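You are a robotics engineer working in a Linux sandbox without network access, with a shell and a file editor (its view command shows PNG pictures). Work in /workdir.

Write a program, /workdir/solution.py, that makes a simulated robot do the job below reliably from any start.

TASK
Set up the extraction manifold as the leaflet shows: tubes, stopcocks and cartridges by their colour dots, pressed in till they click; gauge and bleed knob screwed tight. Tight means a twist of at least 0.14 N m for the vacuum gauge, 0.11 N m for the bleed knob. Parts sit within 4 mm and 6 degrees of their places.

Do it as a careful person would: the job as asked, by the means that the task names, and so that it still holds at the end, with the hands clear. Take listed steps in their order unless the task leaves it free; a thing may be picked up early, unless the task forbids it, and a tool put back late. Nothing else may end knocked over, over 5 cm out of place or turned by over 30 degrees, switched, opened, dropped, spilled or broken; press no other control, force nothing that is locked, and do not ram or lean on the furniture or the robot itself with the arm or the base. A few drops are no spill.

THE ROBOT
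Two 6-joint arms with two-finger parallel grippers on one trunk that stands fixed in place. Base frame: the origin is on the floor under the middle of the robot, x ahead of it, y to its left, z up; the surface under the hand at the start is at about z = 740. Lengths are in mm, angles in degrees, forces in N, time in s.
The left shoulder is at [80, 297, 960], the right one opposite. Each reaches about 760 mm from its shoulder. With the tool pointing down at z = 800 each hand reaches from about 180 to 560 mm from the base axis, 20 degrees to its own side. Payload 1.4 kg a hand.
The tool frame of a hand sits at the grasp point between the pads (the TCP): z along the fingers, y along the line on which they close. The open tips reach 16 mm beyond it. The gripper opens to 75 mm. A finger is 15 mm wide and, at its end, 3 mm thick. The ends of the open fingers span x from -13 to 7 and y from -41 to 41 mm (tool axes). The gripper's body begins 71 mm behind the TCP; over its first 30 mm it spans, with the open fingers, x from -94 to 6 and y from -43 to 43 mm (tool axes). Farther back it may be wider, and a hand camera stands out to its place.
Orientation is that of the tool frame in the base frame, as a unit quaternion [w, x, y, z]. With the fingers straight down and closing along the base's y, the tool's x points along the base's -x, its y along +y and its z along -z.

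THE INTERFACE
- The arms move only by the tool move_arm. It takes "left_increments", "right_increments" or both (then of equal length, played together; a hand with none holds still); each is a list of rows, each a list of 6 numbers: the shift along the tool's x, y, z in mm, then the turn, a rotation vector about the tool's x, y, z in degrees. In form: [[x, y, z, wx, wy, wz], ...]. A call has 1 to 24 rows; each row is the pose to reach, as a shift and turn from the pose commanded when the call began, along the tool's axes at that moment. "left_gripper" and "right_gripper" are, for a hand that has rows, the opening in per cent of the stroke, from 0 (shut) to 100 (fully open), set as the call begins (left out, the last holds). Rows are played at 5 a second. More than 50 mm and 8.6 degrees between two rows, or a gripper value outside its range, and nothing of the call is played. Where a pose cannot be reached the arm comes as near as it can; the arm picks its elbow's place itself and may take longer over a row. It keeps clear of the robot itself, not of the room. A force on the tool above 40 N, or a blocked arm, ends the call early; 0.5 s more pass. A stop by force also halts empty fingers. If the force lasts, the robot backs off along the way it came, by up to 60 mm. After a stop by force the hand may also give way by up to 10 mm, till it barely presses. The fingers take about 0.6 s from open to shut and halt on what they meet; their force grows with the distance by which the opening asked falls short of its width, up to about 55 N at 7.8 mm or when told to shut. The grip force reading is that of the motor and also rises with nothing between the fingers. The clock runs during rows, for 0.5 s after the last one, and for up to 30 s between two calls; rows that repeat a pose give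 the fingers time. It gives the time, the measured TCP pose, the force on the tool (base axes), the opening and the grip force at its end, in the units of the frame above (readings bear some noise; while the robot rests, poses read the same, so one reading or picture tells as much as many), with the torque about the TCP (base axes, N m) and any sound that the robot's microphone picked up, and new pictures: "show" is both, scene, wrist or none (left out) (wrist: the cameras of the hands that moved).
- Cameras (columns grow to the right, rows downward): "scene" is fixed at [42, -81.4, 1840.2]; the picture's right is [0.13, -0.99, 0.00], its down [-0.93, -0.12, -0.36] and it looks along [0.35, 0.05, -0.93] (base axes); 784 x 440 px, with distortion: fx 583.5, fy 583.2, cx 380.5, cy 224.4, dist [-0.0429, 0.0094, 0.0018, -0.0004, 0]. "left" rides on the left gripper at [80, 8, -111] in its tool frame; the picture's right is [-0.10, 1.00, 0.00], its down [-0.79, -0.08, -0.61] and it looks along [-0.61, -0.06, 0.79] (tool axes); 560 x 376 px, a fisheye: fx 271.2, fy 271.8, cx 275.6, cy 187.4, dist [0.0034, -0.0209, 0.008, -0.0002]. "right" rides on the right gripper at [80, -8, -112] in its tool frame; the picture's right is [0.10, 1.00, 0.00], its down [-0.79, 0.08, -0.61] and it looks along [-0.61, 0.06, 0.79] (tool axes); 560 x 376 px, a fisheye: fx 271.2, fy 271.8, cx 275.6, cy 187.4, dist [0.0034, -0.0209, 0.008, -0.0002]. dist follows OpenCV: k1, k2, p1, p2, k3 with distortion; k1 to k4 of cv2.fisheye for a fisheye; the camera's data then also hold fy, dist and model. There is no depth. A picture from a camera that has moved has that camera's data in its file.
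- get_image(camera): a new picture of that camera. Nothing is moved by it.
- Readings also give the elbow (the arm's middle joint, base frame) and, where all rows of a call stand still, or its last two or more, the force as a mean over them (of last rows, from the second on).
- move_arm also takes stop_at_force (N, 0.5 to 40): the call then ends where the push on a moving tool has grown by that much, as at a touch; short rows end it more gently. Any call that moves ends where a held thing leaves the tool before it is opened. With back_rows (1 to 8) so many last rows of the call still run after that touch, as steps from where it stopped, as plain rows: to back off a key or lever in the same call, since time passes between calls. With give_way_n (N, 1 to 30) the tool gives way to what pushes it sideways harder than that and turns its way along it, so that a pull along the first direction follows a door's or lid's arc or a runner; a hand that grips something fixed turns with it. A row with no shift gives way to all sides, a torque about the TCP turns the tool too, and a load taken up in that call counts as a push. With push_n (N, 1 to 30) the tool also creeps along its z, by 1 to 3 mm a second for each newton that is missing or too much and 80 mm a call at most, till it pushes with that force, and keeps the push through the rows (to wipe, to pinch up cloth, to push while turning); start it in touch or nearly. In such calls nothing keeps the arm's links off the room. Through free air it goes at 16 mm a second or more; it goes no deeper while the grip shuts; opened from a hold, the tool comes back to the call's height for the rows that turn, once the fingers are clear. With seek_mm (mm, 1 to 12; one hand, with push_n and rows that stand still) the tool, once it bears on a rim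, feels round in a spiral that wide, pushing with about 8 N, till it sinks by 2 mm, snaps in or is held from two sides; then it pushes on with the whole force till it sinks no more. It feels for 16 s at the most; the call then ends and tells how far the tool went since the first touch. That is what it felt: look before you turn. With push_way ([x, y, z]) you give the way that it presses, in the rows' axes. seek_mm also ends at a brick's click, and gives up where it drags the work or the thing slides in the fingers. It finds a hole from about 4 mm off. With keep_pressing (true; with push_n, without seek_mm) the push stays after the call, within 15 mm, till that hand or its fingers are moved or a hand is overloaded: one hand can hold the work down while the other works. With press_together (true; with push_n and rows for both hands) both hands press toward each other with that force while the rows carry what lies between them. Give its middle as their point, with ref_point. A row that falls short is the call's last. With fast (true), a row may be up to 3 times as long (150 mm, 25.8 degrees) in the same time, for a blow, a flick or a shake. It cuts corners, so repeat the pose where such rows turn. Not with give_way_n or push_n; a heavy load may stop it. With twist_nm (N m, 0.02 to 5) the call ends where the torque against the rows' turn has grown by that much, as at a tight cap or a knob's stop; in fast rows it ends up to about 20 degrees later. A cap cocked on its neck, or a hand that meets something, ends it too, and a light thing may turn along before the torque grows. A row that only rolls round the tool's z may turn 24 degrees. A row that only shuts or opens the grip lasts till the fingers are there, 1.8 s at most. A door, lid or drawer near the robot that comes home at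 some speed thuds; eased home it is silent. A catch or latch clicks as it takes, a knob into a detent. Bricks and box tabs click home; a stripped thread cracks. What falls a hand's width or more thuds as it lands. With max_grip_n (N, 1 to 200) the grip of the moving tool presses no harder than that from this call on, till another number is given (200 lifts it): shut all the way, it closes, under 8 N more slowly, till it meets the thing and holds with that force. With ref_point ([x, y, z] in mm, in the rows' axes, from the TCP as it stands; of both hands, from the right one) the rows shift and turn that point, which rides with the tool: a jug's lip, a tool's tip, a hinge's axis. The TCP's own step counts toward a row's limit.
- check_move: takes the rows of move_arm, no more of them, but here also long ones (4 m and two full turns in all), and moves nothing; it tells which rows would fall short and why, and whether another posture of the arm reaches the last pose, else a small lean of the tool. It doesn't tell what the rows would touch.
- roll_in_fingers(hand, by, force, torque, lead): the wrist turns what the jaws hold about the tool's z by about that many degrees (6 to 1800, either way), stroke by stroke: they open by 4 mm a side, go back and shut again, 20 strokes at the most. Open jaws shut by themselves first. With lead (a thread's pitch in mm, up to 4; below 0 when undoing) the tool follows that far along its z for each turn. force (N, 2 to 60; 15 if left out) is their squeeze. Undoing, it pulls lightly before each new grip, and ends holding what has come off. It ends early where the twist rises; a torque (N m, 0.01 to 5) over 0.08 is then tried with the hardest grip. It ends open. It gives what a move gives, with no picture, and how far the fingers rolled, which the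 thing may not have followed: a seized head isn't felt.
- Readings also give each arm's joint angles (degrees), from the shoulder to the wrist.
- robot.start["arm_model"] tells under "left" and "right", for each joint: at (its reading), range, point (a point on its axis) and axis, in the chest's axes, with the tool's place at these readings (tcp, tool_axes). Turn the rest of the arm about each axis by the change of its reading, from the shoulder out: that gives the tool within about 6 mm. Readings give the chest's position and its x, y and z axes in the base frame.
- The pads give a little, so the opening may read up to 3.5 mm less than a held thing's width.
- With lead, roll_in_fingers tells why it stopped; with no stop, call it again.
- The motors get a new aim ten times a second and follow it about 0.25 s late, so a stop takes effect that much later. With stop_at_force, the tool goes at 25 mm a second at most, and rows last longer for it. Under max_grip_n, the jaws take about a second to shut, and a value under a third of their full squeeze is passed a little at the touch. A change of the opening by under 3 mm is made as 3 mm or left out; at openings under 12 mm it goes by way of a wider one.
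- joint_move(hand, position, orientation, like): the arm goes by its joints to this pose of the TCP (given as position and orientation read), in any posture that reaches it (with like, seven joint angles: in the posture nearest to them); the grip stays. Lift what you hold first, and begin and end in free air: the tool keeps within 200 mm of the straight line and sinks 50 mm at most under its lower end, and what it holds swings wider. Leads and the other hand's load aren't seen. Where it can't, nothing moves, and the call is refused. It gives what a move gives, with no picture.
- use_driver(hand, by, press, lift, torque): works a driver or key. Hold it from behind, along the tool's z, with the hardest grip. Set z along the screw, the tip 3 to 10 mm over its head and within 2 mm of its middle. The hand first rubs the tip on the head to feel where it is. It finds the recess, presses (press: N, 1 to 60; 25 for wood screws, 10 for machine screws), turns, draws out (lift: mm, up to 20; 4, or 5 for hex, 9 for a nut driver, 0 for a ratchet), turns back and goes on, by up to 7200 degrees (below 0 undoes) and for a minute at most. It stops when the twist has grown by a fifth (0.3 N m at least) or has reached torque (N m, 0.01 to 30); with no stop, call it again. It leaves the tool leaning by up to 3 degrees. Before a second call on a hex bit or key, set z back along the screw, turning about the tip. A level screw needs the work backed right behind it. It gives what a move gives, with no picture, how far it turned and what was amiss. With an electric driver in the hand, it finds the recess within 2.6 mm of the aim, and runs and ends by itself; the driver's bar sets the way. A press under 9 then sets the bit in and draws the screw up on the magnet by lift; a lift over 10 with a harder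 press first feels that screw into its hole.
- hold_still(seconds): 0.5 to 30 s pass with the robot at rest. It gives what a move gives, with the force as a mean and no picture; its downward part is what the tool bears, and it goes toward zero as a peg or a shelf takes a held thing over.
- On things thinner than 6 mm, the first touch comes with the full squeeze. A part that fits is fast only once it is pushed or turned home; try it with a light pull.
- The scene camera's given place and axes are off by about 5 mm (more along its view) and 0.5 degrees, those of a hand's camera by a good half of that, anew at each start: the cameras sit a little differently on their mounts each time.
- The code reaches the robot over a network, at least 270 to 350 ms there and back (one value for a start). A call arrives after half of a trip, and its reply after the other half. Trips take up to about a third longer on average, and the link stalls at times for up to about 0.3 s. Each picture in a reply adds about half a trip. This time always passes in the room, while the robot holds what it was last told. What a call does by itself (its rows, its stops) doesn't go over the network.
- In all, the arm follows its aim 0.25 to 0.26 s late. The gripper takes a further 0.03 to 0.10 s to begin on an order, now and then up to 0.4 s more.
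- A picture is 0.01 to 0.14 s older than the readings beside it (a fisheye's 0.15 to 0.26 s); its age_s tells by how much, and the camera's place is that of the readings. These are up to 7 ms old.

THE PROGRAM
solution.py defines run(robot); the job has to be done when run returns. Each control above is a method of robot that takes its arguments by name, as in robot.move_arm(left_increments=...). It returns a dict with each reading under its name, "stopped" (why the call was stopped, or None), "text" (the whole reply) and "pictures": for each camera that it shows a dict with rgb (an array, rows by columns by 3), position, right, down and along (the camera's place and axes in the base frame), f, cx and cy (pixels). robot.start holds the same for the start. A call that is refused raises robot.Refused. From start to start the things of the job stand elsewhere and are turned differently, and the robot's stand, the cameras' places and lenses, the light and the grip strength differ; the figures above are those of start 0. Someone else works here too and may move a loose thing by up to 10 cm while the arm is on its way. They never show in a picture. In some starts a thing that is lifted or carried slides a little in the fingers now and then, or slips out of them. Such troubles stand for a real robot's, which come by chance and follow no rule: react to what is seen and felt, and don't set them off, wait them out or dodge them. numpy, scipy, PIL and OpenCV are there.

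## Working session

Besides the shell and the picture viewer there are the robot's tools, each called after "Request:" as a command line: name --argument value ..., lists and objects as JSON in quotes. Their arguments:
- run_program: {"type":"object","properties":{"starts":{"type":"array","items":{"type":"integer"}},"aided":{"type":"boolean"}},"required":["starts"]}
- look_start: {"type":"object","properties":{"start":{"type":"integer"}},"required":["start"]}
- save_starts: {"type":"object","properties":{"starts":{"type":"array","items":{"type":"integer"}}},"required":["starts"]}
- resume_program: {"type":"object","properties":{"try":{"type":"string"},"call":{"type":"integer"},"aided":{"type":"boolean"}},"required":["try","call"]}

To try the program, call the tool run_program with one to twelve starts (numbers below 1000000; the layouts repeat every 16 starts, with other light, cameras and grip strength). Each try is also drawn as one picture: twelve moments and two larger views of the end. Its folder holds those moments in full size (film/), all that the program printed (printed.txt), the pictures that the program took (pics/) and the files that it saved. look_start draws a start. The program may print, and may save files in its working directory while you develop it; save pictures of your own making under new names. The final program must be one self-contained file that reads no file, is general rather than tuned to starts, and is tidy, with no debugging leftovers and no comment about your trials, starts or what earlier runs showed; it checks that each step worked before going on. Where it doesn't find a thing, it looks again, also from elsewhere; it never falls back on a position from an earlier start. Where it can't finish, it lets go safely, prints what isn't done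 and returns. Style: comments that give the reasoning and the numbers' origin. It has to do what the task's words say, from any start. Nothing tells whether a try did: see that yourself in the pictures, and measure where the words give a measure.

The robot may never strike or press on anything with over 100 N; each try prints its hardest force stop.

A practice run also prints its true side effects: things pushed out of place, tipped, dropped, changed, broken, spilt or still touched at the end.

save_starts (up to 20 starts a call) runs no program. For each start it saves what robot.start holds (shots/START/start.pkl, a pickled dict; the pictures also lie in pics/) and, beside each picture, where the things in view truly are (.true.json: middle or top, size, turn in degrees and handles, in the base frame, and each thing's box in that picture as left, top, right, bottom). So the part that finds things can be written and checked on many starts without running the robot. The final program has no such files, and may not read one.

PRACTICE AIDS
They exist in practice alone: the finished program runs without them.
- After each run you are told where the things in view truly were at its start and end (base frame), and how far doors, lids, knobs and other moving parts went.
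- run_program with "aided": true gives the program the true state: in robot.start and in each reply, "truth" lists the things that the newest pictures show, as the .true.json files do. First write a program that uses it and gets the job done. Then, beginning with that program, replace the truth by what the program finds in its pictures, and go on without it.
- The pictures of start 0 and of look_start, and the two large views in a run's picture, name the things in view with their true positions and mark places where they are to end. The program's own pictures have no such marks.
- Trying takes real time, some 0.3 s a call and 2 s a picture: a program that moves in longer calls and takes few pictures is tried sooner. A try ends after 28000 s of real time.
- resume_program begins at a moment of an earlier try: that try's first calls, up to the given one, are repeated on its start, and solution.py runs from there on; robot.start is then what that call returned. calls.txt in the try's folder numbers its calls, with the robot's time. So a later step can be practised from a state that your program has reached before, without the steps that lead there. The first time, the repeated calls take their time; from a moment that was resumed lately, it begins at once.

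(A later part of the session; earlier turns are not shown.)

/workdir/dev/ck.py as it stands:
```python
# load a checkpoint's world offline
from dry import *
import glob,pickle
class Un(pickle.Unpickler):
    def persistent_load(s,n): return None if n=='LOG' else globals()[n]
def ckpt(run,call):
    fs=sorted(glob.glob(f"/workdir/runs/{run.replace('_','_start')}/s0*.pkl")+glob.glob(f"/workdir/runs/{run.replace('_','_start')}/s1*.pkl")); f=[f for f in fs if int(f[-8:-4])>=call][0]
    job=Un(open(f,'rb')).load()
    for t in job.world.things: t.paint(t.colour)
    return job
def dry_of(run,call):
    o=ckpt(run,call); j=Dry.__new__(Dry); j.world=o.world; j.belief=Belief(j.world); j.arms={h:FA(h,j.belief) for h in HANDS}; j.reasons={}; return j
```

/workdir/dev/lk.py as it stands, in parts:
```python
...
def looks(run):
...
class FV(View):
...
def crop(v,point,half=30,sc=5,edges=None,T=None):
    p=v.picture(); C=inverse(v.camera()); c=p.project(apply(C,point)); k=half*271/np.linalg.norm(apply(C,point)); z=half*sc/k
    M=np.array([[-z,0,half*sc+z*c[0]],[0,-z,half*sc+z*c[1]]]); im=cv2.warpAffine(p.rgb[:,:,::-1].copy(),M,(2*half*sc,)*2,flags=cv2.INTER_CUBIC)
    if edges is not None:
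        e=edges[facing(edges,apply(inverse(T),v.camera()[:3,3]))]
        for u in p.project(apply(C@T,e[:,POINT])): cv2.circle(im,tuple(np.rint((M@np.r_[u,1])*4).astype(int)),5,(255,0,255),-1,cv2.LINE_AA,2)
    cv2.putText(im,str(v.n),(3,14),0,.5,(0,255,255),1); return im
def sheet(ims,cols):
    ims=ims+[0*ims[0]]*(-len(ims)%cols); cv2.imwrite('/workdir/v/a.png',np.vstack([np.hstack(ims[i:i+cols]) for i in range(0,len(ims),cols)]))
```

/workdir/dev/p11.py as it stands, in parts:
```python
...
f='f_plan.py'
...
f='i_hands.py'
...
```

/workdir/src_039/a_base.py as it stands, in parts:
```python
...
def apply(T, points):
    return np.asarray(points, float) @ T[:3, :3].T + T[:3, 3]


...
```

```bash
cd /workdir/dev; cat lk.py | head -60; ls ../runs/039_start151 | head -20; ls ../runs/039_start151/pics | sed -n '1,4p'; cat x9.py; cat harness.py | head -120
```

```text
# recorded looks of a run: picture + tool pose
from ck import *
def looks(run):
    d='/workdir/runs/'+run.replace('_','_start'); L={}
    with open(d+'/looks.pkl','rb') as f:
        while True:
            try: r=pickle.load(f); L[r['n']]=r
            except EOFError: break
    with open(d+'/log.pkl','rb') as f:
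        while True:
            try: n,name,kw,o=pickle.load(f)
            except EOFError: break
            if n in L: L[n]['data']=o['pictures'][L[n]['hand']]
    return L
def data_of(r):
    p=dict(r['data']); p['rgb']=cv2.imdecode(np.frombuffer(p['rgb'],np.uint8),1); return p
class FV(View):
    def __init__(s,j,r):
        s.arm=j.arms[r['hand']]; s.arm.mount=r['mount']; s.data=data_of(r); s.gap=r['gap']; s.T=r['tool']; s.joints=posture(r['hand'],s.T); s.load=None; s.n=r['n']
    def tool(s): return s.T
def crop(v,point,half=30,sc=5,edges=None,T=None):
    p=v.picture(); C=inverse(v.camera()); c=p.project(apply(C,point)); k=half*271/np.linalg.norm(apply(C,point)); z=half*sc/k
    M=np.array([[-z,0,half*sc+z*c[0]],[0,-z,half*sc+z*c[1]]]); im=cv2.warpAffine(p.rgb[:,:,::-1].copy(),M,(2*half*sc,)*2,flags=cv2.INTER_CUBIC)
    if edges is not None:
        e=edges[facing(edges,apply(inverse(T),v.camera()[:3,3]))]
        for u in p.project(apply(C@T,e[:,POINT])): cv2.circle(im,tuple(np.rint((M@np.r_[u,1])*4).astype(int)),5,(255,0,255),-1,cv2.LINE_AA,2)
    cv2.putText(im,str(v.n),(3,14),0,.5,(0,255,255),1); return im
def sheet(ims,cols):
    ims=ims+[0*ims[0]]*(-len(ims)%cols); cv2.imwrite('/workdir/v/a.png',np.vstack([np.hstack(ims[i:i+cols]) for i in range(0,len(ims),cols)]))
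calls.txt
f0047.jpg
f0050.jpg
f0052.jpg
f0055.jpg
f0057.jpg
f0059.jpg
f0062.jpg
f0065.jpg
f0072.jpg
f0074.jpg
f0082.jpg
f0085.jpg
f0093.jpg
f0095.jpg
f0111.jpg
f0113.jpg
f0191.jpg
f0195.jpg
f0197.jpg
000_left.json
000_left.png
000_right.json
000_right.png
MAXT=20; MAXS=9000


# ================================================================ development only
import pickle, time, sys, re, os, traceback, glob
np.set_printoptions(precision=1,suppress=True,linewidth=220)
class Log:
    def __init__(s,r,n=0):
        s.r=r; s.start=r.start; s.Refused=r.Refused; s.f=open('log.pkl','wb'); s.n=n; s.put('start',{},r.start); s.truth={}
    def put(s,name,kw,out):
        o=out
        if isinstance(out,dict):
            o=dict(out)
            if 'pictures' in o: o['pictures']={c:{k:(cv2.imencode('.png',v)[1].tobytes() if k=='rgb' else v) for k,v in p.items()} for c,p in o['pictures'].items()}
        pickle.dump((s.n,name,kw,o),s.f); s.f.flush(); s.n+=1
    def __getattr__(s,name):
        def call(**kw):
            if time.time()-T0>MAXS: raise Enough()
            try: out=getattr(s.r,name)(**kw)
            except s.r.Refused as e:
                s.put(name,kw,{'refused':str(e)}); raise
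            s.put(name,kw,out); s.last=out
            for t in out.get('truth') or []: s.truth[t['name']]=t
            return out
        return call
LOG=None; T0=time.time(); OUT=None
def say(*a):
    print(f'[{LOG.n-1} {time.time()-T0:.0f}s]',*a,file=OUT,flush=True)
def drawfit(fit,sc=2,im=None):
    p=fit.picture; im=cv2.resize(p.rgb,None,fx=sc,fy=sc,interpolation=cv2.INTER_CUBIC) if im is None else im
    for k,it in enumerate(fit.items,1):
        for u in p.project(apply(fit.view(k),fit.visible(k)[:,POINT])): cv2.circle(im,tuple(np.round(((u+.5)*sc-.5)*4).astype(int)),4,(0,255,0) if it['held'] else (255,0,255),-1,cv2.LINE_AA,2)
    return im
HELD=[None]
_ml=Scout.match_load
def match_load(self,view,picture):
    HELD[0]=_ml(self,view,picture); return HELD[0]
Scout.match_load=match_load
_match=Scout.match
def match(self,view,*a,**k):
    before=view.tool(); arm=view.arm; HELD[0]=None; g=arm.grasp
    fit,seen=_match(self,view,*a,**k); h=HELD[0]
    say('look',arm.hand[0],'d',to_row(inverse(before)@view.tool()),'sp',self.belief.spread(arm.hand,view.joints)[:3],' '.join(f"{t.name.replace(' ','_')}:{fit.items[n-1]['count']}/{fit.items[n-1]['share']*100:.0f}" for t,n in seen.items()),*(['HELD',h.change(1),h.last['count'],round(h.last['share'],2)] if h else ['HELD?'] if view.load else []))
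    if view.n==LOG.n-1:
        im=drawfit(fit); im=drawfit(h,im=im) if h else im
        cv2.imwrite(f'f{view.n:04d}.jpg',im[::-1,::-1,::-1],[1,85])
        with open('looks.pkl','ab') as f: pickle.dump(dict(n=view.n,hand=arm.hand,before=before,tool=view.tool(),mount=arm.mount,gap=view.gap,grasp=g,hold=arm.hold,load=view.load and view.load.name,spread=self.belief.spread(arm.hand,view.joints),things={t.name:(t.pose,t.seat and t.seat.name,t.depth) for t in self.world.placed()}),f)
    return fit,seen
Scout.match=match
_ti=Trouble.__init__
def ti(s,m):
    say('TROUBLE',m); Exception.__init__(s,m); TROUBLES[0]+=1
    if TROUBLES[0]>MAXT: raise Enough()
Trouble.__init__=ti
def traced(cls,name,fmt):
    f=getattr(cls,name)
    def g(self,*a,**k):
        say('>>',name,fmt(self,*a,**k)); return f(self,*a,**k)
    setattr(cls,name,g)
sitename=lambda s: f"{s.thing.name}@{s.seat.name if s.seat else 'bench'}{s.local[:3,3]}"
traced(Handler,'seize',lambda s,arm,site,n: f"{sitename(site)} {arm.hand} lean{site.table.lean[n]:.0f} tilt{site.table.tilt[n]:.0f} h{site.table.height[n]:.0f}")
traced(Handler,'put',lambda s,arm,site: sitename(site))
traced(Handler,'release',lambda s,arm,site,spin: f"off {s.offset(arm,site)} tilt {angle_between((arm.place()@arm.hold)[:3,2],site.at[:3,2]):.1f}")
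traced(Handler,'drag',lambda s,site: sitename(site))
traced(Scout,'relocate',lambda s,t,*a: t.name)
traced(Scout,'inspect',lambda s,t,p,r: f'{t.name} {p[:2]} missed {t.missed}')
traced(Job,'screw',lambda s,t: t.name)
_off=Handler.offset
def offset(s,arm,site):
    r=_off(s,arm,site); say('offset',r); return r
Handler.offset=offset
_vi=View.__init__
def vi(self,*a): _vi(self,*a); self.n=LOG.n-1
View.__init__=vi
_accept=Scout.accept
def accept(self,thing,s):
    _accept(self,thing,s); say('found',thing.name,'in',s.view.n,s.count,round(s.share,2),thing.pose[:3,3],thing.pose[:3,2],round(heading(thing.pose[:,0]),1))
Scout.accept=accept
_scan=Scout.scan
def scan(self,view,thing,*a):
    r=_scan(self,view,thing,*a)
    if r and (a or thing.kind in RESTS): say('scan',thing.name,view.n,' '.join(f'{s.merit:.0f}/{s.share*100:.0f}@{s.middle[0]:.0f},{s.middle[1]:.0f}^{s.pose[2,2]:.1f}' for s in r[:3]))
    return r
Scout.scan=scan
_play=Arm.play
def play(self,rows,opening=None,**o):
    r0=self.read; a0=self.aim; ok=_play(self,rows,opening,**o); want=a0@from_row(np.array(rows[-1],float))
    extra=[l[:150] for l in self.text.split('\n') if not re.match(r'(left|right)_|time|chest|stops so|(left|right) joints allow|truth',l)]
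    say(self.hand[0],len(rows),'d',self.read[:3,3]-r0[:3,3],'err',self.read[:3,3]-want[:3,3],round(apart(self.read,want)[1],1),'at',self.place()[:3,3],'F',self.force,'T',np.round(self.torque*100).astype(int),'gap',self.gap,{**o,**({} if opening is None else {'open':round(float(opening),1)})} or '',*extra)
    return ok
Arm.play=play
class Pk(pickle.Pickler):
    def persistent_id(s,o):
        if isinstance(o,Log): return 'LOG'
        if isinstance(o,type) and globals().get(o.__name__) is o and o.__module__==Scout.__module__: return o.__name__
class Un(pickle.Unpickler):
    def persistent_load(s,n): return LOG if n=='LOG' else globals()[n]
def checkpoint(job,tag=''):
    with open(f's{LOG.n-1:04d}.pkl','wb') as f: Pk(f).dump(job)
    say('CHECKPOINT',tag)
def stepped(name):
    f=getattr(Job,name)
    def g(self,thing,*a,**k):
        checkpoint(self,f'{name} {thing.name}'); return f(self,thing,*a,**k)
    setattr(Job,name,g)
for name in ('fit_valve','fit_into_tank','fit_tube','fit_on_lid','screw'): stepped(name)
def begin(robot,resume=None):
    global LOG,OUT
    OUT=open('trace.txt','w')
    if resume and robot.start['time']>0:
        LOG=Log(robot,resume[1]); job=Un(open(glob.glob(f'/workdir/runs/{resume[0]}*/s{resume[1]:04d}.pkl')[0],'rb')).load()
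        for t in job.world.things: t.paint(t.colour)
        return LOG,job
    LOG=Log(robot); return LOG,None
class Enough(Exception): pass
def run(robot):
    robot,job=begin(robot,RESUME)
    try:
        try:
            if job is None:
                job=Job(robot); job.survey()
```

```bash
cd /workdir/dev; cat > t141.py <<'E'
from lk import *
import sys
run=sys.argv[1]; ns=[int(x) for x in sys.argv[2:]]
L=looks(run)
import glob
cks=sorted(int(f[-8:-4]) for f in glob.glob('/workdir/runs/'+run.replace('_','_start')+'/s*.pkl'))
j=ckpt(run,max(c for c in cks if c<=ns[0]))
ims=[]
for n in ns:
    r=L[n]; v=FV(j,r); t=[t for t in j.world.things if t.name==r['load']][0]
    T=r['tool']@r['hold']
    ims.append(crop(v,apply(T,(0,0,40)),50,5))
    ims.append(crop(v,apply(T,(0,0,40)),50,5,t.edges,T))
    print(n,np.round(r['hold'][:3,3],1),np.round(r['hold'][:3,2],3),np.round(T[:3,2],3))
sheet(ims,4)
E
cat ck.py | head -30; OMP_NUM_THREADS=1 python t141.py 039_151 831 833 762 764
```

```text
# load a checkpoint's world offline
from dry import *
import glob,pickle
class Un(pickle.Unpickler):
    def persistent_load(s,n): return None if n=='LOG' else globals()[n]
def ckpt(run,call):
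    fs=sorted(glob.glob(f"/workdir/runs/{run.replace('_','_start')}/s0*.pkl")+glob.glob(f"/workdir/runs/{run.replace('_','_start')}/s1*.pkl")); f=[f for f in fs if int(f[-8:-4])>=call][0]
    job=Un(open(f,'rb')).load()
    for t in job.world.things: t.paint(t.colour)
    return job
def dry_of(run,call):
    o=ckpt(run,call); j=Dry.__new__(Dry); j.world=o.world; j.belief=Belief(j.world); j.arms={h:FA(h,j.belief) for h in HANDS}; j.reasons={}; return j
831 [ 9.  0. 43.] [-0.  0. -1.] [-0. -0.  1.]
833 [ 9.  0. 43.] [-0.  0. -1.] [-0. -0.  1.]
762 [10.  0. 50.] [-0.  0. -1.] [-0. -0.  1.]
764 [13.  0. 49.] [-0.  0. -1.] [0. 0. 1.]
```

View /workdir/v/a.png

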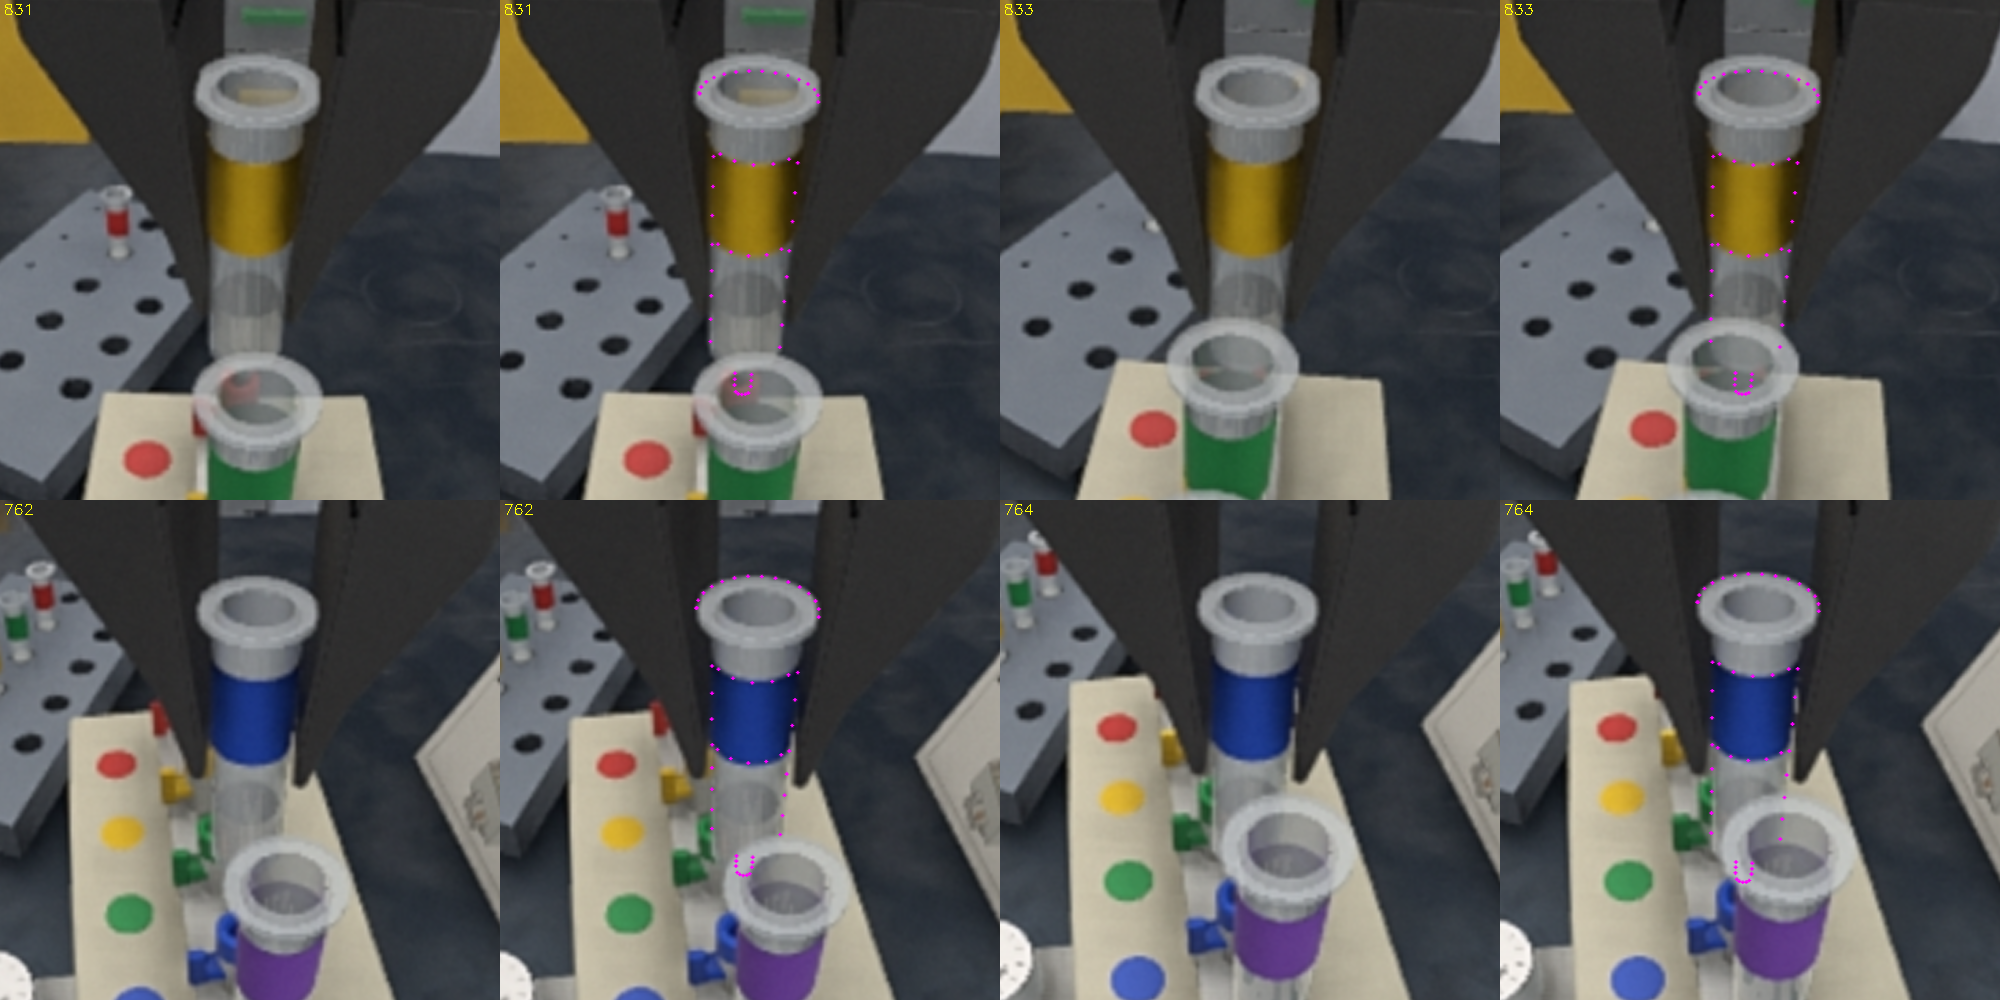

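```bash
cd /workdir/dev; W=170 ./st.sh 576 640 039_138 | grep -v offset | cut -c1-150| head -70; echo; W=170 ./st.sh 622 690 039_142 | grep -E "look|TROUBLE|>>|offset" | cut -c1-150 | head -40; grep -n "cartridge" ../src/b_things.py
```

```text
[576] l 5 e [0.2 -0. -0.5] 0.2 at [471.1 381.8 792.] F [0.3 1. 0.6] T [-2 5 3] gap 28.3 {S: 6}
[577] l 1 e [0.1 -0.2 -1.] 0.1 at [471. 381.8 791.5] F [-0.5 0.4 0.9] T [0 2 0] gap 17.9 {G: 200, o0.0}
[578] l 6 e [-0.1 0.2 -0.5] 0.2 at [470.9 382. 832.] F [-1.2 -1. -1.] T [-1 -4 4] gap 17.9 
[578] >> put purple cartridge@lid[54. 0. 62.]
[579] l 5 e [-0.8 0.9 -0.4] 0.0 at [470.1 382.9 901.6] F [-0.8 0.8 -0.8] T [2 -3 0] gap 17.9 
[580] l 14 e [0.9 0. 2.5] 0.4 at [670.1 195.3 849.5] F [0.4 0.2 0.3] T [0 1 3] gap 17.5 
[581] l 17 e [-1.6 0.7 0.6] 0.1 at [536.4 -91.9 1019.1] F [0.6 1.1 0.] T [-3 0 2] gap 17.5 
[582] l 4 e [-1.8 -0.1 0.2] 0.5 at [536.7 -92.8 983.5] F [1.9 -0.9 0.] T [0 5 -4] gap 17.5 
[583] look l d [-0. -0.9 -0.7 0. 0.1 0.] lid:120/72 leaflet:11/61 HELD [-7.2 0. -6.3 0. 11.3 -0.] 26 0.54
[584] l 8 e [0.7 1.5 0.1] 0.1 at [543.4 -94.1 1024.8] F [3.1 -3.4 0.7] T [10 2 1] gap 17.5 
[585] l 4 e [-0.7 -0.3 -0.2] 0.4 at [542. -96. 989.4] F [1.3 -1. 0.2] T [2 -2 -2] gap 17.5 
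[586] look l d [-2.4 -0.2 -3.3 -0.1 0.1 0.1] lid:143/81 HELD [-0.4 0. -8.7 0.2 -6.4 -0.] 43 0.88
[587] l 6 e [-0.5 -0.7 1.1] 0.2 at [544.5 -96.8 990.2] F [-2.9 3.6 -1.4] T [0 -7 3] gap 17.5 
[588] look l d [0.3 0.2 2.4 0.1 -0. -0.] lid:151/79 HELD [-0.6 -0. -0.5 0. 1.8 0.] 36 0.75
[589] l 4 e [-0.3 -0.7 -1.7] 0.5 at [546.9 -97.1 980.8] F [1.5 -1.7 -0.1] T [2 5 0] gap 17.5 {S: 8}
[590] l 1 e [-0.2 0.2 0.1] 0.3 at [546.1 -96.8 980.3] F [4.2 -2.4 0.7] T [1 2 2] gap 17.5 {S: 8}
[591] l 1 e [0. 0.4 -0.6] 0.3 at [546. -96.9 979.1] F [1.6 -1.5 0.3] T [1 0 -1] gap 17.5 {S: 8}
[592] l 1 e [0.1 -0.2 2.] 0.3 at [547.2 -96.1 981.2] F [-1.2 1.4 -0.6] T [1 0 -2] gap 17.5 {S: 8}
[593] l 6 e [2.2 0.4 2.5] 0.7 at [548.6 -96.4 975.7] F [-3.1 2.5 0.2] T [-2 -3 -1] gap 17.5 
[594] l 2 e [17.7 -9.7 20.8] 6.7 at [547.8 -96.3 973.5] F [0. -1. 7.1] T [-4 -4 0] gap 17.5 
[595] l 2 e [21.5 -9.5 26.4] 7.8 at [547.9 -96.6 972.9] F [1.5 -0.4 11.4] T [4 3 -5] gap 17.5 
[596] l 2 e [22.2 -8.9 27.9] 8.2 at [547.4 -96.5 971.9] F [0.2 0.4 12.5] T [7 9 0] gap 17.5 
[597] l 2 e [27.1 -12.5 34.9] 10.0 at [546.9 -95.3 970.6] F [1.3 1.6 13.7] T [1 -1 -6] gap 17.5 
[598] l 2 e [33.9 -18.2 42.4] 12.6 at [547.1 -94.5 969.] F [-1.2 0.7 15.] T [-3 5 -1] gap 17.5 
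[599] l 2 e [45.7 -24.3 52.2] 16.4 at [545.9 -93.6 965.] F [0.6 0.1 21.5] T [-1 0 -3] gap 17.5 
[600] l 2 e [49.8 -25.4 54.9] 17.3 at [546.2 -94.1 962.5] F [0.3 0.7 23.1] T [2 3 0] gap 17.5 
[601] l 2 e [55.3 -29.5 57.6] 19.1 at [545. -94. 958.1] F [1.2 -0.3 24.2] T [-3 -3 0] gap 17.5 
[602] l 2 e [62.6 -32.1 63.9] 21.3 at [545.6 -94.5 956.4] F [1. 0.8 28.1] T [4 3 -3] gap 17.5 
[603] l 2 e [41.9 -23.7 49.2] 15.3 at [551.5 -95.8 965.] F [1.2 0.3 19.1] T [1 10 -4] gap 17.5 
[604] l 2 e [22.3 -14.4 27.9] 8.9 at [555.6 -96.2 970.8] F [1.6 -0.4 10.3] T [-5 5 -3] gap 17.5 
[605] l 2 e [4. -2.4 3.8] 1.4 at [557.6 -93.9 974.7] F [-0.8 1.5 0.7] T [-2 -3 -1] gap 17.5 
[606] l 4 e [0.8 -0.8 0.7] 0.4 at [558.8 -93.9 992.] F [2.1 -1.9 1.1] T [2 -1 0] gap 17.5 
[607] l 4 e [1.6 0.4 -1.8] 0.4 at [543.6 -81.3 1025.1] F [0.8 0.3 -0.3] T [-2 2 -3] gap 17.5 
[608] l 13 e [-0.7 1. -0.1] 0.7 at [542.9 -97. 999.3] F [2.3 -0.6 1.1] T [1 3 4] gap 17.5 
[609] look l d [-0.1 -0.5 -0.1 0. 0. -0.] lid:55/74 HELD [-0.2 0.1 0.5 0.5 4. -0.] 38 0.78
[610] l 4 e [0.2 -1.7 -0.3] 0.6 at [544.1 -99.3 987.6] F [0.5 -2.1 1.] T [-1 3 1] gap 17.5 
[611] look l d [-0.7 -0.9 -0.4 0. 0. -0.] lid:72/70 HELD [-0.5 0.1 0.6 0.4 4.3 -0.] 36 0.73
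[612] l 4 e [-1.7 -0.2 -1.7] 0.3 at [542.7 -98. 979.8] F [1.6 -0.7 -0.2] T [-1 2 0] gap 17.5 {S: 8}
[613] l 2 e [0.4 -0.7 3.4] 0.4 at [544.8 -98.6 982.5] F [-1. 1.2 -0.9] T [1 0 -1] gap 17.5 {S: 8}
[614] l 3 e [-0.4 0.6 -2.5] 0.2 at [544. -97.2 976.] F [-0.1 -0.1 0.4] T [-2 -1 -2] gap 17.5 {S: 8}
[615] l 2 e [1.5 0.7 1.] 0.4 at [545.5 -97.7 979.] F [-1.6 0.7 -0.6] T [-1 0 1] gap 17.5 {S: 8}
[616] l 5 e [1.2 -1.1 2.7] 0.6 at [545.7 -99. 974.7] F [2.1 -1. 1.8] T [6 1 3] gap 17.5 
[617] l 2 e [2.7 -7.5 12.] 2.9 at [547. -98.1 972.5] F [-0.3 -0.6 5.6] T [5 9 1] gap 17.5 
[618] l 2 e [10.4 -12.3 22.7] 5.7 at [547.1 -97.7 971.2] F [-1.5 1. 6.7] T [9 3 0] gap 17.5 
[619] l 2 e [21.5 -21.8 37.3] 10.3 at [546.1 -96.5 968.1] F [-1. -0.4 12.8] T [10 2 -2] gap 17.5 
[620] l 2 e [28.4 -26.6 44.2] 12.6 at [545.3 -97.4 967.] F [0.4 -0.5 15.2] T [13 0 -1] gap 17.5 
[621] l 2 e [33.4 -30.7 50.7] 14.5 at [545.3 -97.4 965.6] F [-0.1 -0.2 16.5] T [12 3 5] gap 17.5 
[622] l 2 e [41.1 -38.9 58.1] 17.8 at [545.7 -96.3 961.9] F [1. -2.6 20.7] T [15 3 5] gap 17.5 
[623] l 2 e [46.5 -44.4 62.2] 19.6 at [548.2 -98.7 960.2] F [0.5 -1.1 20.6] T [9 -2 -2] gap 17.5 
[624] l 2 e [36. -32.8 36.5] 13.3 at [530.4 -80. 921.1] F [2.6 -2. 13.1] T [-2 -10 6] gap 17.6 
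[625] l 2 e [14.5 -13.5 17.1] 5.5 at [530.4 -81. 924.9] F [0.6 -1. 4.4] T [2 -1 -1] gap 17.5 
[626] l 2 e [5.2 -5.5 6.4] 1.8 at [529.8 -81.3 926.5] F [-0.4 0.8 0.8] T [-2 -1 -2] gap 17.5 
[627] l 13 e [0.3 -0.3 0.] 0.4 at [530.7 -81. 988.5] F [-3.4 2. -0.3] T [-2 -3 -2] gap 17.5 
[628] l 9 e [-0.3 -0. -0.8] 0.5 at [544.1 -97.6 987.1] F [-4. 0.9 -0.6] T [-1 -1 -3] gap 17.5 
[629] look l d [-1. 0.3 -0. -0. -0. 0.] lid:72/71 HELD [-2.9 0.1 1. 0.6 18.8 -0.] 42 0.89
[630] l 23 e [-0.3 -0.1 -2.] 0.4 at [545.1 -100.2 978.] F [1.7 -1.1 -0.3] T [5 -1 2] gap 17.5 {S: 8}
[631] l 1 e [0.3 0.4 0.2] 0.2 at [545.7 -99.9 977.7] F [0.8 0.1 -0.4] T [0 2 2] gap 17.5 {S: 8}
[632] l 5 e [0. -0.4 2.] 0.2 at [545.4 -100.6 972.5] F [-2.4 0.7 0.3] T [-2 1 1] gap 17.5 
[633] l 2 e [11.5 -6.7 22.9] 6.0 at [543.7 -100.4 968.6] F [0.9 0.9 5.2] T [9 0 -3] gap 17.5 
[634] l 2 e [16.2 -13.5 35.7] 9.0 at [545.2 -98.5 965.3] F [0.9 -1.1 8.9] T [12 5 2] gap 17.5 
[635] l 2 e [20.5 -18.2 44.4] 11.3 at [545.1 -97.7 961.9] F [-1.2 -1.6 12.8] T [11 4 0] gap 17.5 
[636] l 2 e [28.8 -20.7 52.1] 13.7 at [543.9 -98.8 959.8] F [0.5 0. 14.1] T [9 -4 0] gap 17.5 
[637] l 2 e [33.2 -25.7 59.5] 16.4 at [542.9 -96.4 954.3] F [-0.1 -0.8 16.3] T [6 1 1] gap 17.5 heard: snap
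[638] l 2 e [41.9 -32. 70.4] 19.1 at [542.8 -95.7 951.5] F [0.4 0.5 17.9] T [2 -5 0] gap 17.5 
[639] l 2 e [25.1 -19.4 46.3] 11.7 at [544.6 -98.8 957.3] F [0. 1.2 12.3] T [8 2 1] gap 17.5 
[640] l 2 e [9.4 -6.7 17.6] 4.6 at [544.6 -99.8 962.6] F [1.4 -1.4 3.2] T [-4 -7 2] gap 17.5 

[625] >> put blue cartridge@lid[18. 0. 62.]
[628] look l d [-0.5 1.4 0.3 -0.1 0.1 -0.] lid:158/70 stand:38/100 leaflet:26/72 HELD [0. -0.3 0.4 -0.2 -0.5 0.] 29 0.58
[630] look l d [0.5 -0.4 -0.2 0. 0.1 0.] lid:184/74 stand:46/100 HELD [-0.9 -0.2 -0.1 -0.3 3.3 0.] 22 0.44
[632] offset [0.7 -0.6 14.]
[633] offset [0. 0.4 8.7]
[647] offset [-5.4 4.7 5.6]
[647] offset [-5.4 4.7 5.6]
[650] look l d [-0.8 -0. -0.2 -0. 0. 0.] lid:167/68 stand:34/100 HELD [0.6 -0.2 0.9 -0.5 -3.7 0.] 30 0.57
[652] offset [-1.6 1.4 9.3]
[653] offset [-0.9 -1.2 10.4]
[654] offset [0.4 1.3 9.3]
[668] offset [0.3 0. 10.2]
[668] offset [0.3 0. 10.2]
[671] look l d [0.4 0.2 0.2 -0. 0. 0.] lid:179/71 stand:58/100 HELD?
[671] offset [-0.7 0.6 18.8]
[673] offset [0.6 -1.6 9.9]
[674] offset [1.9 -2.2 11.1]
[675] offset [0.9 -0.6 9.5]
[681] offset [-10.6 15.5 -21.8]
[681] offset [-10.6 15.5 -21.8]
[684] look l d [-0.4 -1. 0.3 0. 0.1 0.1] lid:176/70 stand:60/100 HELD?
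[684] offset [-1.5 -0.2 17.2]
[686] offset [0.2 0.3 13.6]
[687] offset [-1.1 1.7 8.7]
[688] offset [-0.4 -0.3 12.5]
[690] offset [-14.2 14. -12.2]
[690] offset [-14.2 14. -12.2]
11:TRAY_ROWS = {'tube': (48, 4, 8.8), 'cartridge': (0, 4, 8.8), 'stopcock': (-48, 22, 2.6)}
14:BANDS = {'tube': (8.1, 78.2, 96), 'cartridge': (7.8, 44.4, 64), 'stopcock': (5.9, 26, 34.7)}
16:SPINNING = ('tube', 'cartridge', 'plug', 'gauge', 'knob')
69:def cartridge_shape(colour=None):
72:        edges.append(barrel(*BANDS['cartridge'], TINTS[colour]))
113:              leaflet=leaflet_shape, tube=tube_shape, cartridge=cartridge_shape, stopcock=stopcock_shape,
129:         'cartridge': [on_side(9.1, 41, 2.5)], 'tube': [on_side(8, 50)],
132:ON_END = {'cartridge': [pose(), spun(1, 180, (0, 0, 74))], 'tube': [pose()], 'stopcock': [pose()], 'plug': [pose()]}
134:           'cartridge': [on_side(height, 41, slant) for height, slant in ((18, -20), (18, 20), (30, 43), (38, 65))],
```

```bash
cd /workdir; sed -n '1,20p;60,80p' src/b_things.py; grep -n -B3 -A8 "^FINGER" src/*.py; cat src/b_shapes.py | sed -n '1,110p'
```

```text
# ---------------------------------------------------------------- the kit

# Frames: x runs from the red dot to the grey one, dots and levers face -y, z = 0 is the foot.
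# The sizes were measured on the kit with the cameras.
COLOURS = ('red', 'yellow', 'green', 'blue', 'purple')
PORTS = dict(zip(COLOURS + ('grey',), 36 * (np.arange(6) - 2.5)))
TANK_FLOOR, TANK_RIM, BLOCK_TOP, RACK_TOP, LID_UNDER, LID_TOP, TRAY_TOP = 10, 122, 32, 60, 20, 42, 30
LID_HEIGHT = 104
VALVE_HOLES = {'gauge': (-32, -93.3), 'knob': (32, -93.3)}
# Rows of the tray: their y, the height of a part's foot in them, and the radius of their holes.
TRAY_ROWS = {'tube': (48, 4, 8.8), 'cartridge': (0, 4, 8.8), 'stopcock': (-48, 22, 2.6)}
TRAY_X = 42 * (np.arange(6) - 2.5)
# The coloured band of a part: its radius, and the heights between which it lies.
BANDS = {'tube': (8.1, 78.2, 96), 'cartridge': (7.8, 44.4, 64), 'stopcock': (5.9, 26, 34.7)}
# Parts that are the same at any spin about their axis.
SPINNING = ('tube', 'cartridge', 'plug', 'gauge', 'knob')


def tank_shape():
    teal, centre = np.array(TINTS['teal']), (0, -79.7)


def tube_shape(colour=None):
    edges = [barrel(8.1, 40, 100, LIGHT, '-f'), barrel(8.1, 8, 40, LIGHT, '--')]
    if colour:
        edges.append(barrel(*BANDS['tube'], TINTS[colour]))
    return edges, [], [rod(8, 0, 100)]


def cartridge_shape(colour=None):
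    edges = [barrel(10.5, 72.5, 74, LIGHT, '-f', 1), barrel(7.7, 11, 44, LIGHT, '--', 5), barrel(1.9, 0, 6, LIGHT, 'f-')]
    if colour:
        edges.append(barrel(*BANDS['cartridge'], TINTS[colour]))
    return edges, [rod(7.8, 9, 73), rod(10.5, 72.5, 74), rod(2, 0, 9)], []


def stopcock_shape(colour=None):
    edges = [ring((0, 0, 35), 2.7, -LIGHT, 8)]
    if colour:
        edges += [barrel(*BANDS['stopcock'], TINTS[colour], 'bf', 2), posts(1.5, 2, 9.3, 25, TINTS[colour], (0, -12))]
    return edges, [rod(6, 8, 35), rod(2, 0, 8), block((-3.5, 3.5), (-15, 0), (10, 25))], []
src/d_arm.py-118-    return np.column_stack([np.linspace(start, end, count), np.full(count, radius)])
src/d_arm.py-119-
src/d_arm.py-120-
src/d_arm.py:121:FINGER = finger_points()
src/d_arm.py-122-BODY = box_points((-94, 6), (-43, 43), (-92, -62), 11)
src/d_arm.py-123-# The forearm and the wrist's motors, in the frames of their links.
src/d_arm.py-124-ARM_BALLS = {2: np.vstack([balls((0, 0, 0), (60, 0, 60), 50), balls((60, 0, 60), (245, 0, 60), 45)]),
src/d_arm.py-125-             3: np.vstack([balls((10, 0, 0), (74, 0, 0), 42), balls((68, 0, 40), (68, 0, 72), 42)])}
src/d_arm.py-126-
src/d_arm.py-127-
src/d_arm.py-128-def skin(solids):
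src/d_arm.py-129-    """Points on the surface of these solids, as balls without a radius."""
# ---------------------------------------------------------------- edges and solids

# An edge sample: its point, its direction, the way to its inner side, the change of colour on
# stepping inside, a face that must look at the camera, one that must not, how squarely the first
# must, and whether the change may as well be the other way (shiny metal, unknown background).
POINT, ALONG, INWARD, TINT, SHOWN, TURNED = (slice(k, k + 3) for k in range(0, 18, 3))
LEAST, EITHER = 18, 19
NONE = np.zeros(3)
LIGHT = np.ones(3) / 3
# Apart from LIGHT the tints sum to nothing, so they don't care how bright the background is.
TINTS = {'red': (0.8, -0.4, -0.4), 'yellow': (0.45, 0.3, -0.75), 'green': (-0.7, 1, -0.3),
         'blue': (-0.5, -0.3, 0.8), 'purple': (0.2, -1, 0.8), 'grey': (-0.5, -0.35, -0.15),
         'orange': (0.7, -0.1, -0.6), 'teal': (-1, 0.6, 0.4), 'brass': (0, 0.8, -0.8)}


def samples(points, along, inward, tint, shown=EZ, turned=NONE, least=0.15):
    columns = [np.broadcast_to(np.array(v, float), np.shape(points))
               for v in (points, along, inward, tint, shown, turned)]
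    return np.column_stack(columns + [np.full(len(points), least), np.zeros(len(points))])


def line(start, end, inward, tint, step=10, **faces):
    start, end = np.array(start, float), np.array(end, float)
    count = max(2, round(np.linalg.norm(end - start) / step))
    points = start + (end - start) * ((np.arange(count) + 0.5) / count)[:, None]
    return samples(points, unit(end - start), inward, tint, **faces)


def spokes(count, phase=0.0):
    angles = (np.arange(count) + phase) * 2 * np.pi / count
    return np.column_stack([np.cos(angles), np.sin(angles), 0 * angles])


def ring(centre, radius, tint, count=12, shown=EZ):
    """The outline of a flat dot or hole."""
    out = spokes(count)
    return samples(centre + radius * out, np.cross(EZ, out), -out, tint, shown)


def frame(x, y, z, tint, centre=(0, 0), skyline=True, step=10):
    """The outline of a level rectangle; as a skyline, only where no side face shows beside it."""
    half, centre = np.array([x, y, 0.0]), np.array([*centre, z], float)
    return np.vstack([line(centre + half * (out - side), centre + half * (out + side), -out, tint, step,
                           turned=out * skyline) for out, side in ((EX, EY), (-EX, EY), (EY, EX), (-EY, EX))])


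def skirt(x, y, z, tint, centre=(0, 0), sides=(EX, -EX, EY, -EY)):
    """The lower edges of a box's side faces."""
    half, centre = np.array([x, y, 0.0]), np.array([*centre, z], float)
    return np.vstack([line(centre + half * (out - np.cross(EZ, out)), centre + half * (out + np.cross(EZ, out)),
                           EZ, tint, shown=out) for out in sides])


def posts(x, y, low, high, tint, centre):
    """The upright edges of a box, where they are its outline."""
    half, centre = np.array([x, y, 0.0]), np.array([*centre, 0.0])
    return np.vstack([line(centre + half * (out + side) + low * EZ, centre + half * (out + side) + high * EZ,
                           -half * (out + side), tint, 2, shown=out, turned=side, least=0)
                      for way in (1, -1) for out, side in zip(spokes(4), spokes(4, way))])


def barrel(radius, low, high, tint, ends='bb', count=3):
    """A cylinder round z: its two flanks, and its ends as a band's border (b), free (f) or unseen."""
    out, edges = spokes(20), []
    for z, way in itertools.product(low + (high - low) * (np.arange(count) + 0.5) / count, (0.5, -0.5)):
        edges.append(samples(radius * out + z * EZ, EZ, -out, tint, spokes(20, way), spokes(20, -way), 0))
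    out = spokes(14 if radius < 9 else 26)
    for z, way, end in ((low, -EZ, ends[0]), (high, EZ, ends[1])):
        rim = radius * out + z * EZ, np.cross(EZ, out)
        if end in 'bf':
            edges.append(samples(*rim, -way, tint, out, way * (end == 'f'), 0.2))
        if end == 'f':
            edges.append(samples(*rim, -out, tint, way, out, 0))
    return np.vstack(edges)


def near_rim(radius, z, face):
    """Where a cylinder's end meets its flank. Two opposite poses share their outline, but not this."""
    out = spokes(26)
    return either(samples(radius * out + z * EZ, np.cross(EZ, out), -out, LIGHT, face, -out, 0.25))


def coat(radius, low, high, bore=0.0):
    """Samples spread over a cylinder's flank and ends; the lower end has a hole."""
    flank = [samples(radius * spokes(12) + z * EZ, EZ, EZ, NONE, spokes(12), least=0.5) for z in np.linspace(low, high, 4)[1:3]]
    ends = [ring((0, 0, z), r, NONE, 6, face) for z, face, inner in ((low, -EZ, bore), (high, EZ, 0))
            for r in np.linspace(inner, radius, 4)[1:3]]
    return np.vstack(flank + ends)


def either(edges):
    edges[:, EITHER] = 1
    return edges


def moved(T, edges):
    edges = edges.copy()
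    for part in (POINT, ALONG, INWARD, SHOWN, TURNED):
        edges[:, part] = edges[:, part] @ T[:3, :3].T
    edges[:, POINT] += T[:3, 3]
    return edges


def block(x, y, z, rounded=0.0):
    """A solid from its three ranges: its pose, half sizes and the radius of its upright edges."""
    ranges = np.array([x, y, z], float)
    return pose(ranges.mean(1)), np.ptp(ranges, axis=1) / 2, rounded


def rod(radius, low, high, x=0.0, y=0.0):
```

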